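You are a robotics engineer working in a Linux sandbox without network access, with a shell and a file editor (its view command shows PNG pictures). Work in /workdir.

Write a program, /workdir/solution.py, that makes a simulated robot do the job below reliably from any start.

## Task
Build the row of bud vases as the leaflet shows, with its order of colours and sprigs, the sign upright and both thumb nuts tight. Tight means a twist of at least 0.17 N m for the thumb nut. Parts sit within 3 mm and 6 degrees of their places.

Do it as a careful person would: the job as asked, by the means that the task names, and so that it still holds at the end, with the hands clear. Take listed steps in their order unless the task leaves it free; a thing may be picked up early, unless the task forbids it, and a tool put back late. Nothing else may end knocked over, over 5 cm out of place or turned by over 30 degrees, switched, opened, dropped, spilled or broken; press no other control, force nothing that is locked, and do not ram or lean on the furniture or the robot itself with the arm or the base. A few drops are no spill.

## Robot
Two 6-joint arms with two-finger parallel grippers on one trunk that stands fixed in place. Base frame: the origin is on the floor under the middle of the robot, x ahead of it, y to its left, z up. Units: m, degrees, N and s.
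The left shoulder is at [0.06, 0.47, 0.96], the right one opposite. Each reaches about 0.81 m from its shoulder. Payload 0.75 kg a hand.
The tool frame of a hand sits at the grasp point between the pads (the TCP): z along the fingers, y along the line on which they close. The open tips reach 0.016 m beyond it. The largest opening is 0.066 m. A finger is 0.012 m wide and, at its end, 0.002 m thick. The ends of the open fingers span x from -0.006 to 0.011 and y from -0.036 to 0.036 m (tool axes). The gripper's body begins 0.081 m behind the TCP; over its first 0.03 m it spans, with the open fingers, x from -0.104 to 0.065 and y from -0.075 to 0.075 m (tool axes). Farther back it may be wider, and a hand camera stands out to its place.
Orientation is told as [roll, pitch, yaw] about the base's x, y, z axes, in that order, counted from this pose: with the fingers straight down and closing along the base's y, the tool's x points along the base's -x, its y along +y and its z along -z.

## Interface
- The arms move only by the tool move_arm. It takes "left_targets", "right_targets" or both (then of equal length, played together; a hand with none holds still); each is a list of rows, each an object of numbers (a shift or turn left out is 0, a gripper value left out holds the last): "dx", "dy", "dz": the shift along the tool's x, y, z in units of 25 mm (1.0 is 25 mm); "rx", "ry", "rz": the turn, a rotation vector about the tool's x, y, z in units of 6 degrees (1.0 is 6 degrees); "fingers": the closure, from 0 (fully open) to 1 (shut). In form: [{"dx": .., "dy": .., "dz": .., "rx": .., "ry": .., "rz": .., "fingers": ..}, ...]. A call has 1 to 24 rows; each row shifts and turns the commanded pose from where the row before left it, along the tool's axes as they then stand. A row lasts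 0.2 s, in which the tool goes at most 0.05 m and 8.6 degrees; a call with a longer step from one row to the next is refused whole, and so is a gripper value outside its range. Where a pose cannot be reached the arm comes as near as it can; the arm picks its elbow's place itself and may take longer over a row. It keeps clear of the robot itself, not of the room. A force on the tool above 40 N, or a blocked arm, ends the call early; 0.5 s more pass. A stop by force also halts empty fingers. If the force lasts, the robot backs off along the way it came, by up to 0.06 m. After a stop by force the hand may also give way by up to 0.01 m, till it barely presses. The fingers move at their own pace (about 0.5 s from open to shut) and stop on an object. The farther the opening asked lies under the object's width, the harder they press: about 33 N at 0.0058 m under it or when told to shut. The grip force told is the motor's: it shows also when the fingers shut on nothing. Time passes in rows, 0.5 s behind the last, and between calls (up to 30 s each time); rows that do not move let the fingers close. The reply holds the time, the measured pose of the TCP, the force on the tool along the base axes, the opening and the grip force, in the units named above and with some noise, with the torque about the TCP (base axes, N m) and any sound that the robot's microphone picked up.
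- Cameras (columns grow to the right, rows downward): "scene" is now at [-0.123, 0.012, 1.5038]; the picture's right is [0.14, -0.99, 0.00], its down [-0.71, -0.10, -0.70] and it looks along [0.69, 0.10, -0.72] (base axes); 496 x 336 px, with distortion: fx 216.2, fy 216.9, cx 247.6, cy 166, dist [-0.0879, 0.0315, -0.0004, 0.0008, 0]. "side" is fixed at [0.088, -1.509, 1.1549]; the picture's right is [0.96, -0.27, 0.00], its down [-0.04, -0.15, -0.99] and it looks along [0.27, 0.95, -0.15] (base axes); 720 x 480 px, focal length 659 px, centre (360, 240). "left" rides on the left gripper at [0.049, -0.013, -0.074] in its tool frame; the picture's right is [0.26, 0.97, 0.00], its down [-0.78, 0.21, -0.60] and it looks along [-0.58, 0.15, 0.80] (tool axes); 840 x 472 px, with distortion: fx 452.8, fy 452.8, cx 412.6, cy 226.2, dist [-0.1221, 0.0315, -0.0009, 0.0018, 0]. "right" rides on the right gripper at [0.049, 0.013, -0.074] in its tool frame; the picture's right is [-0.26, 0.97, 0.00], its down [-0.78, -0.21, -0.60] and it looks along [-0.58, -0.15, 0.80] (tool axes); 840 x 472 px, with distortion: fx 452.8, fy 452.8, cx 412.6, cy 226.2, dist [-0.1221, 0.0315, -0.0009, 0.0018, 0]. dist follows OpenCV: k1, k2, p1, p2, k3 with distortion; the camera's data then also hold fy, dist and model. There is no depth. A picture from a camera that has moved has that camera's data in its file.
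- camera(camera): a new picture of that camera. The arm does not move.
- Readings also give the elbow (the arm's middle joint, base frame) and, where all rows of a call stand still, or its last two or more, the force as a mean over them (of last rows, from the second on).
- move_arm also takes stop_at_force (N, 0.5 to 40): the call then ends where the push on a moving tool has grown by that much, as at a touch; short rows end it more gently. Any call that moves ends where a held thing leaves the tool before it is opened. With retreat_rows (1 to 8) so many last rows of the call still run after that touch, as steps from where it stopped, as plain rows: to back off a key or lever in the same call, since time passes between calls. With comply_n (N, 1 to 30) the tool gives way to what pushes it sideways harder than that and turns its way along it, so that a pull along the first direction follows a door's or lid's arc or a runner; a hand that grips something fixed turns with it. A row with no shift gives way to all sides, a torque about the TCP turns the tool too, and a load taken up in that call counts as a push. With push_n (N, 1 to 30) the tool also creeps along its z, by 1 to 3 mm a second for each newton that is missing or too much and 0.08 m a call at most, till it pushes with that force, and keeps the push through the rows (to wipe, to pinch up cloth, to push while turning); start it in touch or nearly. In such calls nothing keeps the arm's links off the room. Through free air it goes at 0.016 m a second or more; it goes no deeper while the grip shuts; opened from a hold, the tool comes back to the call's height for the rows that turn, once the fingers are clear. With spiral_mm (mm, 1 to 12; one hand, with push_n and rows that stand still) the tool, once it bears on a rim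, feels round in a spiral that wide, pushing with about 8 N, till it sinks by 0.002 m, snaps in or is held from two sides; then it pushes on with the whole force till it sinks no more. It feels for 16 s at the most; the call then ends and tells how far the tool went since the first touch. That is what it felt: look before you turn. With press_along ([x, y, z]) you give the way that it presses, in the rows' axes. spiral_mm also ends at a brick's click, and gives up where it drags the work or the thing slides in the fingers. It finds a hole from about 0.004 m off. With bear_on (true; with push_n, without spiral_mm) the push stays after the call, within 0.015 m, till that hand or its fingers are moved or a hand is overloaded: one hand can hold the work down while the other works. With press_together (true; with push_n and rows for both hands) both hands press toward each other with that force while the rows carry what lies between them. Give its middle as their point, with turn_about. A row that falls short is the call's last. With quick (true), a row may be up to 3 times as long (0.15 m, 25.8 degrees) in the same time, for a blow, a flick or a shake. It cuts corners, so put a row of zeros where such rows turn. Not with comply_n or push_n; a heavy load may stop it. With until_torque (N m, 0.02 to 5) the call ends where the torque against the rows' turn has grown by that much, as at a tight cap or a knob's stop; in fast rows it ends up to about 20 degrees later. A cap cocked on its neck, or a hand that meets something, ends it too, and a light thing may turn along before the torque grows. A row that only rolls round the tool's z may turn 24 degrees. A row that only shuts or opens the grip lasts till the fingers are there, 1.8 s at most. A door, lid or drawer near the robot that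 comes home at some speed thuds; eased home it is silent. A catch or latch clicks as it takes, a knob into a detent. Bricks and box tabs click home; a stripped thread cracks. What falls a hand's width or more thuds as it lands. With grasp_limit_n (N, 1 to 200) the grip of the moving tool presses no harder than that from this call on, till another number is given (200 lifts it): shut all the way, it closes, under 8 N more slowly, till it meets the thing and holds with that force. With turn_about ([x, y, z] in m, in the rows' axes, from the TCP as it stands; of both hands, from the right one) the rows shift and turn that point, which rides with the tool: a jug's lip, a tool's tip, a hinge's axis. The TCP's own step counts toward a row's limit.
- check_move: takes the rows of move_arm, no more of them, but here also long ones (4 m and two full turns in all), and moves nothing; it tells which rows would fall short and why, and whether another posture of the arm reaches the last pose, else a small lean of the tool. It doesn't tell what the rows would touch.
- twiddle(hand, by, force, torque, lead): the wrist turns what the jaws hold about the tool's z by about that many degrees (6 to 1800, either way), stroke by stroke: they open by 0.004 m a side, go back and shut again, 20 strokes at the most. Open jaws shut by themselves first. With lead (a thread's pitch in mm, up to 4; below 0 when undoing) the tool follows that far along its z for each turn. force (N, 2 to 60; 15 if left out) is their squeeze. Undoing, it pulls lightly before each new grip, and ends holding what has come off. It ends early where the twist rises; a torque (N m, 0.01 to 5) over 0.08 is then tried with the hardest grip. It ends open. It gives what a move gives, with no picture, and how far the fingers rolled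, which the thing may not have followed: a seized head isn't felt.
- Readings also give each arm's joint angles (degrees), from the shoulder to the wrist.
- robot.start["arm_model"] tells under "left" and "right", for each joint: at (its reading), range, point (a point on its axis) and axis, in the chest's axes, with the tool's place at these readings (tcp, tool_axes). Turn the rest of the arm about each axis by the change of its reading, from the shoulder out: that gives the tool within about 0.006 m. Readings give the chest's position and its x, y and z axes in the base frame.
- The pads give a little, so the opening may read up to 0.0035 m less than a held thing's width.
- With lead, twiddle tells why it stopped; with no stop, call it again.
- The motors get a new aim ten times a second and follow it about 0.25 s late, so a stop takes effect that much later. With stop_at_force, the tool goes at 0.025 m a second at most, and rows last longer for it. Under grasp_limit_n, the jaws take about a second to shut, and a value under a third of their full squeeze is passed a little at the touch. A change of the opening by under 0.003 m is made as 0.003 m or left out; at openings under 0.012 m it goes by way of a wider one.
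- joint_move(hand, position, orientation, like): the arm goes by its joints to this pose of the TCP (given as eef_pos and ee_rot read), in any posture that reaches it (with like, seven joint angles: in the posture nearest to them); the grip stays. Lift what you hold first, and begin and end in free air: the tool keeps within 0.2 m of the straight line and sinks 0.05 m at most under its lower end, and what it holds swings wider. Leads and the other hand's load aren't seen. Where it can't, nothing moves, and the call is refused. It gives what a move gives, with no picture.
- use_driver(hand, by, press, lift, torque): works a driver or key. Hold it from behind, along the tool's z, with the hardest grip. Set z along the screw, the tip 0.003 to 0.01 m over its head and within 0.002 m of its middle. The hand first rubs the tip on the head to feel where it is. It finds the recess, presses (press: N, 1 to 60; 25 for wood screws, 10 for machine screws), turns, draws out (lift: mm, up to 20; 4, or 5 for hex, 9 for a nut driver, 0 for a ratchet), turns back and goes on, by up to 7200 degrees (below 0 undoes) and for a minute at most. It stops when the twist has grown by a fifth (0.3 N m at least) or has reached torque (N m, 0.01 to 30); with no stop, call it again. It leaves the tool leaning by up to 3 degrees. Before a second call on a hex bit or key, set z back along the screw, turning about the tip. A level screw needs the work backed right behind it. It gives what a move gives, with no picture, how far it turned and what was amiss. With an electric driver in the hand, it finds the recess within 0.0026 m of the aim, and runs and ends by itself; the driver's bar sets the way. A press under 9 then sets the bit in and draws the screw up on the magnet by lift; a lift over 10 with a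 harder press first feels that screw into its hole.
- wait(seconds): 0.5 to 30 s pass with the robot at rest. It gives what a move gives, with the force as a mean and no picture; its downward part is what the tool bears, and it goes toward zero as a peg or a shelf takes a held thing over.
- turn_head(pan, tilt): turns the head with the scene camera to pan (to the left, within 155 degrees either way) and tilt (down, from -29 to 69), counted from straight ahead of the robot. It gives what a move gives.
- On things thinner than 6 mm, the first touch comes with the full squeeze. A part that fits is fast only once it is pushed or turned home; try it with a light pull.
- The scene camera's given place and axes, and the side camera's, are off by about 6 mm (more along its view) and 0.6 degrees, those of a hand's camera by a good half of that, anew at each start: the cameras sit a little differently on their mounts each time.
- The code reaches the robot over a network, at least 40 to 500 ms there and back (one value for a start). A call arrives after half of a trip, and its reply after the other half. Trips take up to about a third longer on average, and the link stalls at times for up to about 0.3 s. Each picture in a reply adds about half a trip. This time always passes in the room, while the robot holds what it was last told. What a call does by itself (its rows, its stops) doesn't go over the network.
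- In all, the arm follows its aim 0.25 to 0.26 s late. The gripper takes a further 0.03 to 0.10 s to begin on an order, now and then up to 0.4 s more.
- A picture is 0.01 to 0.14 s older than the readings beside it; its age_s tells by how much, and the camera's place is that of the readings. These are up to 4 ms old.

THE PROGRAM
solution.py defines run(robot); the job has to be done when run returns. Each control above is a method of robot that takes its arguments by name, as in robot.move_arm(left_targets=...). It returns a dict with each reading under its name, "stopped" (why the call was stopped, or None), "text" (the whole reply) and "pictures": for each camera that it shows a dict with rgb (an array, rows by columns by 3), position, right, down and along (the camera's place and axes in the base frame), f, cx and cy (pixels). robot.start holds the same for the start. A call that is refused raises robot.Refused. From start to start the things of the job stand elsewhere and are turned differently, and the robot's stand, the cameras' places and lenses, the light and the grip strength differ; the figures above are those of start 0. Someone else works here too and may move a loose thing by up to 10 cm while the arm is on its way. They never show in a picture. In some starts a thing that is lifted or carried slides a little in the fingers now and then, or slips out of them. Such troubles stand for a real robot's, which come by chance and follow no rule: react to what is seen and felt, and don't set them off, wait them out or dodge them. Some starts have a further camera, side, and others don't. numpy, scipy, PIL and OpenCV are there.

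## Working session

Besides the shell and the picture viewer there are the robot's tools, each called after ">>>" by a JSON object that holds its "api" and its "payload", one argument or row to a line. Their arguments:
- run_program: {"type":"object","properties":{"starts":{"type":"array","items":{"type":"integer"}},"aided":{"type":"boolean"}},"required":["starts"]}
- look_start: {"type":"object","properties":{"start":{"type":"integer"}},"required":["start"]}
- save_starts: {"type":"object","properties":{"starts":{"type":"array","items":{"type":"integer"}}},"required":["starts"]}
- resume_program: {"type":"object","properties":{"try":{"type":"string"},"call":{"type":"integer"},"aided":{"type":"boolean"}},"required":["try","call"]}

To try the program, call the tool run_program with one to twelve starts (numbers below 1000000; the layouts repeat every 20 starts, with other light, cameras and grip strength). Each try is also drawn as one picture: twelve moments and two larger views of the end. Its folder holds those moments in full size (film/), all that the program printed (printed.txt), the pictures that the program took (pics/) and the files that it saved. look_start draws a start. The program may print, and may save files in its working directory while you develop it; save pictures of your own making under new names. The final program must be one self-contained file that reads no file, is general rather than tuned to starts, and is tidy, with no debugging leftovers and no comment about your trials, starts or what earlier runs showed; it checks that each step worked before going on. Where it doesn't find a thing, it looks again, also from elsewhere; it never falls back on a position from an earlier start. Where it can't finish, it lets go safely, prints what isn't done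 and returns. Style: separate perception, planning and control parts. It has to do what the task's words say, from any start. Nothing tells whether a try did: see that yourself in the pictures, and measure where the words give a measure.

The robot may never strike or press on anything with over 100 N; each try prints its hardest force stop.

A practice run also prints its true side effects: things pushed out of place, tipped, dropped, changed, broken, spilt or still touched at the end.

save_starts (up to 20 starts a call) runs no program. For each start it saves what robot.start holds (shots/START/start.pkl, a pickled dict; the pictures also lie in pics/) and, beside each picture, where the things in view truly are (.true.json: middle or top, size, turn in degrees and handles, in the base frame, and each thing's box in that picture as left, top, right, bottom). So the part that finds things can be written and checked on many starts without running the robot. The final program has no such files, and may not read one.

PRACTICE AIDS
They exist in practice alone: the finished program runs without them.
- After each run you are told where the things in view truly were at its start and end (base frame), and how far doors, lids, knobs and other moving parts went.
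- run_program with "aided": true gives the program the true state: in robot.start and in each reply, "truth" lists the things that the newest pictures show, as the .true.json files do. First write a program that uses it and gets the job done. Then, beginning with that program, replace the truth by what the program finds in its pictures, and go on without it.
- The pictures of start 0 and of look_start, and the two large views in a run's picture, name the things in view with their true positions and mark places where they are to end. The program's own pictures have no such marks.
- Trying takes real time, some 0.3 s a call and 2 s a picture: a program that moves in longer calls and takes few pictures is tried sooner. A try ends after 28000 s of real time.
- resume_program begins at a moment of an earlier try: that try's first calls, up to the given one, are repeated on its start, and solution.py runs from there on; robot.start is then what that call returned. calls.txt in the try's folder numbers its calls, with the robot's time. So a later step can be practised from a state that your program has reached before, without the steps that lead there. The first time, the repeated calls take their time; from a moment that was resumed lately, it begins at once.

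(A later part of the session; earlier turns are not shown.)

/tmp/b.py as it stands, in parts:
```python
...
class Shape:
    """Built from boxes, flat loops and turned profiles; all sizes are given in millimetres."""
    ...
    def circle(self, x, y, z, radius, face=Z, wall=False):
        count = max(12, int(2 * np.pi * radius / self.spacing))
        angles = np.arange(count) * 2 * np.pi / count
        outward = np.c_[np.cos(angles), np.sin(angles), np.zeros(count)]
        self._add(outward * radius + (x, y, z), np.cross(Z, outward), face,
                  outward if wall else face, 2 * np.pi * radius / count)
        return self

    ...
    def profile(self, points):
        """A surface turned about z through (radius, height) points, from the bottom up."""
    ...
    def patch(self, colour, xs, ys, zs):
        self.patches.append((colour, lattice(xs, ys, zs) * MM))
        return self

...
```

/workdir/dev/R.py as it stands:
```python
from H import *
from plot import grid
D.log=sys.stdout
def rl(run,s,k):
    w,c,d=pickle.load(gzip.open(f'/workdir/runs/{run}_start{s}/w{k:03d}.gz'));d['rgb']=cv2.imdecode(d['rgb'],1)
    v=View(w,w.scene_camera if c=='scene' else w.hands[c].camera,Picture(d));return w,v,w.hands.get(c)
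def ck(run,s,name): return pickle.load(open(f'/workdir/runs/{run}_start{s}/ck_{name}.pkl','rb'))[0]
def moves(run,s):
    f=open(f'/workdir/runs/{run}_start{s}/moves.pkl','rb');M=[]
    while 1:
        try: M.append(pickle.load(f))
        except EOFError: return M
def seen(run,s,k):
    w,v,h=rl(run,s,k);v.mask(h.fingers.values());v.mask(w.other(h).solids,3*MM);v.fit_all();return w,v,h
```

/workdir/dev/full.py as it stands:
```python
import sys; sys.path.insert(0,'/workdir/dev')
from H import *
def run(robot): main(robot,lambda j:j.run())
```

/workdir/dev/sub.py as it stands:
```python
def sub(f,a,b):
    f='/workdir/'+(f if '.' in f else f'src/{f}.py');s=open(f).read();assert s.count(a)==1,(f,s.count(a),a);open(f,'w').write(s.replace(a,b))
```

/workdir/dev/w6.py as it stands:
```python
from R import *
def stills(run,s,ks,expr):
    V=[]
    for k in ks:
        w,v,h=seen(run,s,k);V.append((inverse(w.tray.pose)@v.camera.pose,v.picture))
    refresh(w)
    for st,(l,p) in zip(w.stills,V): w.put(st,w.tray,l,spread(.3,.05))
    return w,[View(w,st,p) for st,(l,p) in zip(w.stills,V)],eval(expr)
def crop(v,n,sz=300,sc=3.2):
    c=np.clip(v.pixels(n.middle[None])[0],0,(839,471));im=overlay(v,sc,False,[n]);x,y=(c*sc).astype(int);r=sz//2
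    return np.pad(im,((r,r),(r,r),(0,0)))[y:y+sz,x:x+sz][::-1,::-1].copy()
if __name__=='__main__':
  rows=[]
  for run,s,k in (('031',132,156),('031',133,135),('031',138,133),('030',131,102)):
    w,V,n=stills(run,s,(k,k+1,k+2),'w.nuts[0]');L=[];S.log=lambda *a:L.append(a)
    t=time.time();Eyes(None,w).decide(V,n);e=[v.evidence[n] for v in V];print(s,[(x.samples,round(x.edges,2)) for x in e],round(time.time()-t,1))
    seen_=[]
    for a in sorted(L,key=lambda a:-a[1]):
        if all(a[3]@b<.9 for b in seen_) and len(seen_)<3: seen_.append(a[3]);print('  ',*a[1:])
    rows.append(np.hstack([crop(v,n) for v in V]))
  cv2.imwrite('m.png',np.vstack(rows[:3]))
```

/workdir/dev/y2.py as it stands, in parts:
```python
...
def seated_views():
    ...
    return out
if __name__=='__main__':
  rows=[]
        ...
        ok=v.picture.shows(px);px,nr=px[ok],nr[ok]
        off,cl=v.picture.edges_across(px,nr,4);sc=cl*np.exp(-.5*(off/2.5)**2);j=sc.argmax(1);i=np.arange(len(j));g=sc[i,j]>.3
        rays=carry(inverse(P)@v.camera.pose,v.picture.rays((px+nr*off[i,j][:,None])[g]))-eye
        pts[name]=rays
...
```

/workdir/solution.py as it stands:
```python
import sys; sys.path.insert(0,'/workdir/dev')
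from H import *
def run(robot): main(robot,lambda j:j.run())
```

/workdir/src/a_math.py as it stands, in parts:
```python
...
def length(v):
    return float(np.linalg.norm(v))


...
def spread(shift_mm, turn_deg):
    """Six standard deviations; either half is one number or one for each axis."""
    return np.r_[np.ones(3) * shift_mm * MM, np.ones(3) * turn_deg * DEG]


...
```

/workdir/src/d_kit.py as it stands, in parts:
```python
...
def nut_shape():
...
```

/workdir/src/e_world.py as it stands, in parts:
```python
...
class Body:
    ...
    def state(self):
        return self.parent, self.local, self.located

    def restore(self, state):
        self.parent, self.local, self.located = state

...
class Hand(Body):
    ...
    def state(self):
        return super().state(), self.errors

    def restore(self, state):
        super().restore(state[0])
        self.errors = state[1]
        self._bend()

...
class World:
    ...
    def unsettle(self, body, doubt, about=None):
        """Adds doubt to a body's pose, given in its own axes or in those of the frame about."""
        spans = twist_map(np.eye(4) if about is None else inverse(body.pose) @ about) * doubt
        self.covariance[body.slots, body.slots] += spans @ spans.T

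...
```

```bash
cd /workdir/dev && cat ../src/f_picture.py | sed -n 1,140p; sed -i 's/^        rays=carry/        if not g.any(): pts[name]=np.zeros((0,3));continue\n        rays=carry/; s/g=sc\[i,j\]>.3/g=sc[i,j]>.2/' y2.py; time python3 y2.py
```

```text
# =====================================================================================
# Perception: pictures
# =====================================================================================

class Picture:
    """One camera picture with its lens and its colour gradients."""

    DIRECTIONS = 8
    USUAL_PINE_TONE = np.array([5.13, 4.99, 4.73])

    def __init__(self, data):
        self.rgb = np.ascontiguousarray(data["rgb"])
        self.height, self.width = self.rgb.shape[:2]
        self.focal = np.array([data["f"], data.get("fy", data["f"])], float)
        self.centre = np.array([data["cx"], data["cy"]], float)
        self.distortion = np.array(data.get("dist", np.zeros(5)), float)
        axes = np.array([data["right"], data["down"], data["along"]], float).T
        self.told_pose = pose(data["position"], Rotation.from_matrix(axes).as_matrix())
        self.smooth = cv2.GaussianBlur(self.rgb.astype(np.float32), (0, 0), 0.8)
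        self.slope_x = cv2.Sobel(self.smooth, cv2.CV_32F, 1, 0, scale=1 / 8)
        self.slope_y = cv2.Sobel(self.smooth, cv2.CV_32F, 0, 1, scale=1 / 8)
        grain = np.median(np.linalg.norm(self.slope_x[::3, ::3], axis=2))
        self.faintest = max(1.0, 2.2 * float(grain))
        self.free = np.zeros((self.height, self.width), np.uint8)
        self.free[3:-3, 3:-3] = 1
        self.tones = np.log(self.smooth + 12)
        self.pine_tone = self.USUAL_PINE_TONE
        self._nearness = {}

    def project(self, points):
        """Pixels of points in the camera's axes; what is out of sight lands far outside."""
        depth = np.maximum(points[..., 2], 1e-4)
        x, y = np.clip(points[..., 0] / depth, -3, 3), np.clip(points[..., 1] / depth, -3, 3)
        k1, k2, p1, p2, k3 = self.distortion
        r2 = np.minimum(x * x + y * y, 2.6)
        gain = 1 + r2 * (k1 + r2 * (k2 + r2 * k3))
        bent = np.stack([x * gain + 2 * p1 * x * y + p2 * (r2 + 2 * x * x),
                         y * gain + 2 * p2 * x * y + p1 * (r2 + 2 * y * y)], -1)
        return bent * self.focal + self.centre

    def rays(self, pixels):
        flat = (np.asarray(pixels, float).reshape(-1, 1, 2) - self.centre) / self.focal
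        straight = cv2.undistortPoints(flat, np.eye(3), self.distortion).reshape(-1, 2)
        return unit(np.c_[straight, np.ones(len(straight))])

    def cells(self, pixels):
        """Row and column indices of pixels, held within the picture's rim."""
        return (np.clip(np.rint(pixels[..., 1]), 0, self.height - 1).astype(int),
                np.clip(np.rint(pixels[..., 0]), 0, self.width - 1).astype(int))

    def shows(self, pixels):
        return self.free[self.cells(pixels)] > 0

    def likeness(self, pixels, colour):
        """From 0 to 1: how well the pixels show a colour, with the tray's wood as the standard."""
        tones = self.tones[self.cells(pixels)] - self.pine_tone
        tint, brightness = np.array(COLOURS[colour][:2]), COLOURS[colour][2]
        miss = tones[..., ::2] - tones[..., 1:2] + COLOURS["pine"][:2] - tint
        paler = miss @ unit(tint) / (0.06 + 0.35 * length(tint))
        other_hue = miss @ (unit(tint)[::-1] * (1, -1)) / (0.06 + 0.12 * length(tint))
        lighter = (tones.mean(-1) - brightness) / 0.35
        return np.exp(-0.25 * (paler ** 2 + other_hue ** 2 + lighter ** 2))

    def edges_across(self, pixels, normals, reach, keep=4):
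        """Offsets along the normals, and clearness from 0 to 1, of the edges near the pixels."""
        steps = np.arange(-reach - 1, reach + 2)
        grid = (pixels[:, None] + steps[None, :, None] * normals[:, None]).astype(np.float32)
        sideways = (1.5 * normals[:, None, ::-1] * (1, -1)).astype(np.float32)
        slope_x, slope_y = (sum(cv2.remap(slope, grid + k * sideways, None, cv2.INTER_LINEAR)
                                for k in (-1, 0, 1)) / 3 for slope in (self.slope_x, self.slope_y))
        nx, ny = normals[:, 0, None, None], normals[:, 1, None, None]
        across = np.linalg.norm(slope_x * nx + slope_y * ny, axis=2)
        along = np.linalg.norm(slope_y * nx - slope_x * ny, axis=2)[:, 1:-1]
        before, here, after = across[:, :-2], across[:, 1:-1], across[:, 2:]
        peak = (here > before) & (here >= after) & self.shows(grid[:, 1:-1])
        peak &= (here > self.faintest) & (along < 0.4 * here + 0.3 * self.faintest)
        clearness = np.where(peak, here / (here + 4 * self.faintest), 0)
        offsets = steps[1:-1] + 0.5 * (before - after) / np.minimum(before - 2 * here + after, -1e-6)
        best = np.argsort(-clearness, axis=1)[:, :keep]
        return (np.take_along_axis(np.where(peak, offsets, 0), best, 1),
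                np.take_along_axis(clearness, best, 1))

    def nearness(self, pixels, normals, slack):
        """From 0 to 1: how near each pixel lies to an edge that runs the right way."""
        if slack not in self._nearness:
            self._nearness[slack] = np.exp(-0.5 * (self._edge_distances() / slack) ** 2)
        return self._nearness[slack][(self._direction(normals[..., 0], normals[..., 1]),
                                      *self.cells(pixels))]

    def _direction(self, x, y):
        return np.rint(np.arctan2(y, x) * self.DIRECTIONS / np.pi).astype(int) % self.DIRECTIONS

    def _edge_distances(self):
        channel = (self.slope_x ** 2 + self.slope_y ** 2).argmax(2)[..., None]
        x, y = (np.take_along_axis(s, channel, 2)[..., 0] for s in (self.slope_x, self.slope_y))
        edges = cv2.Canny((x * 16).astype(np.int16), (y * 16).astype(np.int16),
                          14 * self.faintest, 28 * self.faintest, L2gradient=True)
        edges = (edges > 0) & (self.free > 0)
        angle = np.arctan2(y, x)
        layers = []
        for k in range(self.DIRECTIONS):
            alike = np.abs(wrap(angle - k * np.pi / self.DIRECTIONS, np.pi)) < 20 * DEG
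            layers.append(cv2.distanceTransform((~(edges & alike)).astype(np.uint8), cv2.DIST_L2, 3))
        return np.minimum(layers, 100)


('030',) 36 [10.55 16.11 12.21 11.57 12.1   0.5 ] 0.23292253927583556 0.06601154356647676
('033',) 28 [10.31 17.55 12.14 13.6  12.13  2.23] 0.5292298759297693 0.09608581071854694
('030', '033') 64 [10.46 16.45 12.17 12.04 12.14  0.77] 0.5969340613029265 0.091317744792061
real	0m19.714s
user	0m36.575s
sys	0m0.136s
```

```bash
cd /workdir/dev; cat > y3.py <<'E'
from y2 import *
def shp(rw=12.05,zs=11.4,rt=10.4,zt=16,rf=11.9,rs=11.9,dome=((7,17.4),(3,18.6))):
    shape = Shape(0.8).profile([(rw, 0), (rw, zs), (rt, zt)])
    if dome: shape.profile([(rt, zt), *dome])
    for height, radius in ((0, rf), (zs, rs)):
        shape.circle(0, 0, height, radius, -Z, wall=True)
    shape.circle(0, 0, zt, rt, wall=bool(dome)).circle(0, 0, 0, 4.5, -Z)
    return shape.patch("brass", (-4, 4), (-4, 4), (6, 10))
SH=dict(old=shp(dome=None,zs=11.3),new=nut_shape(),mix=shp(),big=shp(12.1,11.4,10.5,16,12.05,12.1),big2=shp(12.1,11.2,10.5,15.7,12.05,12.15))
if __name__=='__main__':
  out={}
  for run,s,k in seated_views():
    w,v,h=seen(run,s,k);n=min(w.nuts,key=lambda n:length(n.position-h.position));st=w.state()
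    for name,sh in SH.items():
        w.restore(st);n.shape=sh
        for _ in range(2):
            w.unsettle(n,spread((.5,.5,2),0));v.fit([n])
        out.setdefault((run,name),[]).append((n.local[2,3]/MM-92.5,v.evidence[n].edges))
  for k,a in out.items(): a=np.array(a);print(k,np.percentile(a[:,0],(0,20,50,80,100)),a[:,1].mean().round(3))
E
time python3 y3.py
```

```text
('030', 'old') [0.52 0.83 1.05 1.28 1.75] 0.812
('030', 'new') [2.74 3.12 3.49 3.86 4.52] 0.792
('030', 'mix') [0.53 0.84 1.07 1.3  1.74] 0.812
('030', 'big') [-0.1   0.09  0.36  0.64  0.82] 0.816
('030', 'big2') [0.25 0.45 0.66 0.94 1.12] 0.817
('033', 'old') [-4.72  1.06  1.38  1.87  2.43] 0.797
('033', 'new') [-2.66  3.57  3.94  4.21  6.  ] 0.781
('033', 'mix') [-4.62  1.11  1.39  1.83  2.34] 0.798
('033', 'big') [-0.74  0.41  0.73  1.    1.48] 0.806
('033', 'big2') [-0.32  0.76  1.07  1.29  1.75] 0.808
real	1m1.798s
user	2m1.536s
sys	0m0.293s
```

```bash
cd /workdir/dev && python3 w6.py && python3 - <<'E'
from sub import sub
sub('d_kit','''    shape = Shape(0.8).profile([(11.9, 0), (11.9, 11.4), (9.9, 15.6)])
    shape.profile([(9.9, 15.6), (7, 17.4), (3, 18.6)])
    for height, radius in ((0, 11.7), (11.4, 11.8)):
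        shape.circle(0, 0, height, radius, -Z, wall=True)
    shape.circle(0, 0, 15.6, 9.9, wall=True).circle(0, 0, 0, 4.5, -Z)''','''    shape = Shape(0.8).profile([(12.1, 0), (12.1, 11.3), (10.5, 15.8)])
    shape.profile([(10.5, 15.8), (7, 17.5), (3, 18.6)])
    for height in (0, 11.3):
        shape.circle(0, 0, height, 12.1, -Z, wall=True)
    shape.circle(0, 0, 15.8, 10.5, wall=True).circle(0, 0, 0, 4.5, -Z)''')
E
python3 w6.py
```

```text
132 [(93, 0.74), (75, 0.78), (89, 0.66)] 3.1
   1.17 (393.0 -166.4 761.3) [-0.95  0.29 -0.08] [0.9  0.9  0.85]
   0.9 (395.4 -169.4 759.9) [-0.33 -0.94  0.  ] [0.85 0.87 0.83]
   0.89 (400.0 -167.6 759.9) [ 0.97 -0.24  0.  ] [0.87 0.67 0.73]
133 [(107, 0.74), (75, 0.74), (74, 0.69)] 3.2
   1.2 (269.3 -96.0 750.3) [ 0.96 -0.28  0.09] [0.93 0.87 0.88]
   0.9 (267.5 -93.1 750.1) [0. 0. 1.] [0.81 0.84 0.83]
   0.87 (266.6 -95.9 748.7) [ 0.  0. -1.] [0.86 0.8  0.8 ]
138 [(74, 0.79), (94, 0.77), (94, 0.79)] 3.1
   1.14 (425.2 -228.1 759.3) [0.14 0.99 0.  ] [0.88 0.6  0.67]
   0.88 (423.9 -235.5 759.8) [-0.15 -0.99  0.  ] [0.65 0.55 0.47]
   0.88 (422.8 -230.6 759.3) [-0.99  0.16  0.  ] [0.83 0.48 0.66]
131 [(93, 0.77), (67, 0.69), (81, 0.72)] 3.4
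   1.16 (459.7 -358.8 760.5) [-0.64  0.76  0.11] [0.9  0.82 0.88]
   0.9 (459.6 -361.8 759.1) [-0.93 -0.37  0.  ] [0.86 0.76 0.88]
   0.86 (463.8 -359.0 759.1) [0.8 0.6 0. ] [0.79 0.78 0.87]
132 [(91, 0.76), (77, 0.74), (94, 0.68)] 3.2
   1.17 (393.8 -166.0 760.2) [-0.95  0.29 -0.11] [0.9  0.9  0.85]
   0.91 (400.1 -167.5 759.9) [ 0.97 -0.25  0.  ] [0.86 0.66 0.74]
   0.89 (395.5 -169.2 759.9) [-0.33 -0.94  0.  ] [0.86 0.86 0.83]
133 [(105, 0.8), (83, 0.72), (81, 0.67)] 3.2
   1.18 (269.4 -95.3 749.0) [ 0.96 -0.28  0.08] [0.92 0.88 0.88]
   0.86 (266.9 -93.6 750.1) [0. 0. 1.] [0.83 0.82 0.8 ]
   0.82 (265.6 -101.0 752.3) [-0.28 -0.96  0.  ] [0.66 0.78 0.78]
138 [(76, 0.78), (94, 0.79), (92, 0.8)] 3.3
   1.16 (425.3 -228.3 759.3) [0.15 0.99 0.  ] [0.89 0.64 0.68]
   0.88 (424.3 -235.6 759.3) [-0.16 -0.99  0.  ] [0.64 0.56 0.5 ]
   0.82 (422.2 -230.9 759.3) [-0.99  0.1   0.  ] [0.82 0.54 0.67]
131 [(94, 0.77), (68, 0.68), (82, 0.67)] 3.5
   1.14 (460.7 -358.9 759.1) [-0.63  0.77  0.08] [0.9  0.81 0.88]
   0.89 (459.8 -361.6 759.1) [-0.92 -0.39  0.  ] [0.87 0.76 0.87]
   0.86 (465.4 -365.0 759.1) [ 0.62 -0.78  0.  ] [0.84 0.6  0.76]
```

View /workdir/dev/m.png

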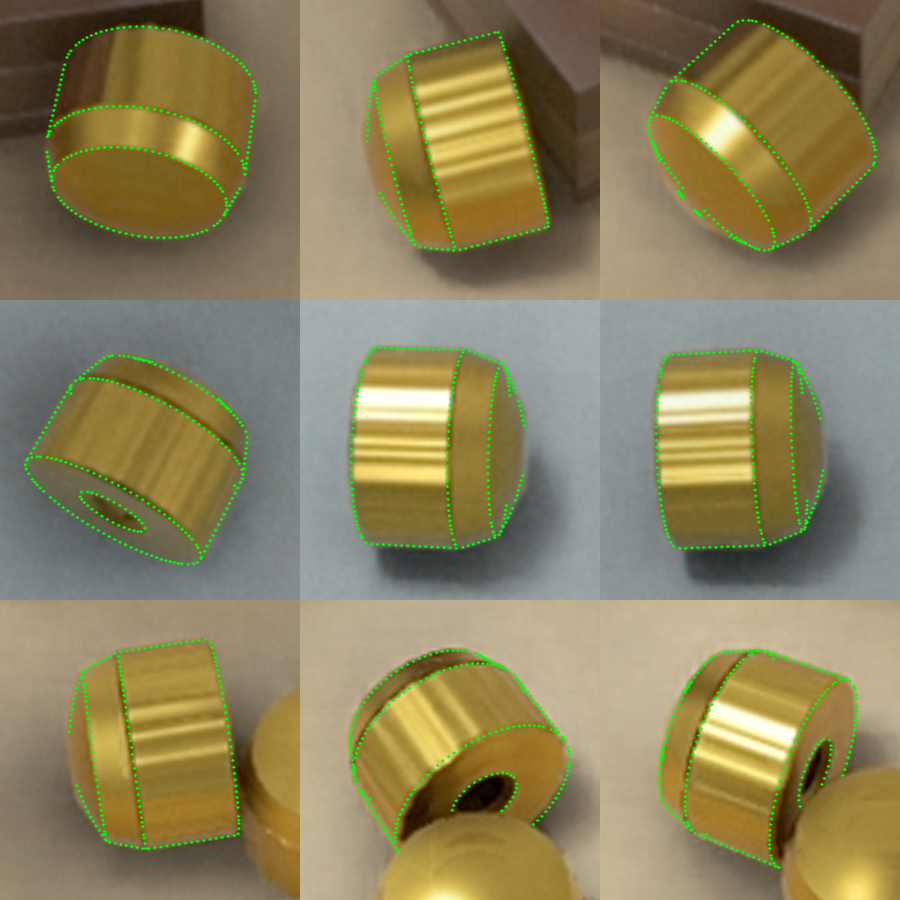

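```bash
cd /workdir && cp dev/full.py solution.py && mkdir -p dev/snap/034 && cp src/*.py dev/snap/034/ && df -h /workdir | tail -1
```

```text
/dev/vda        252G   16G   66G  20% /
```

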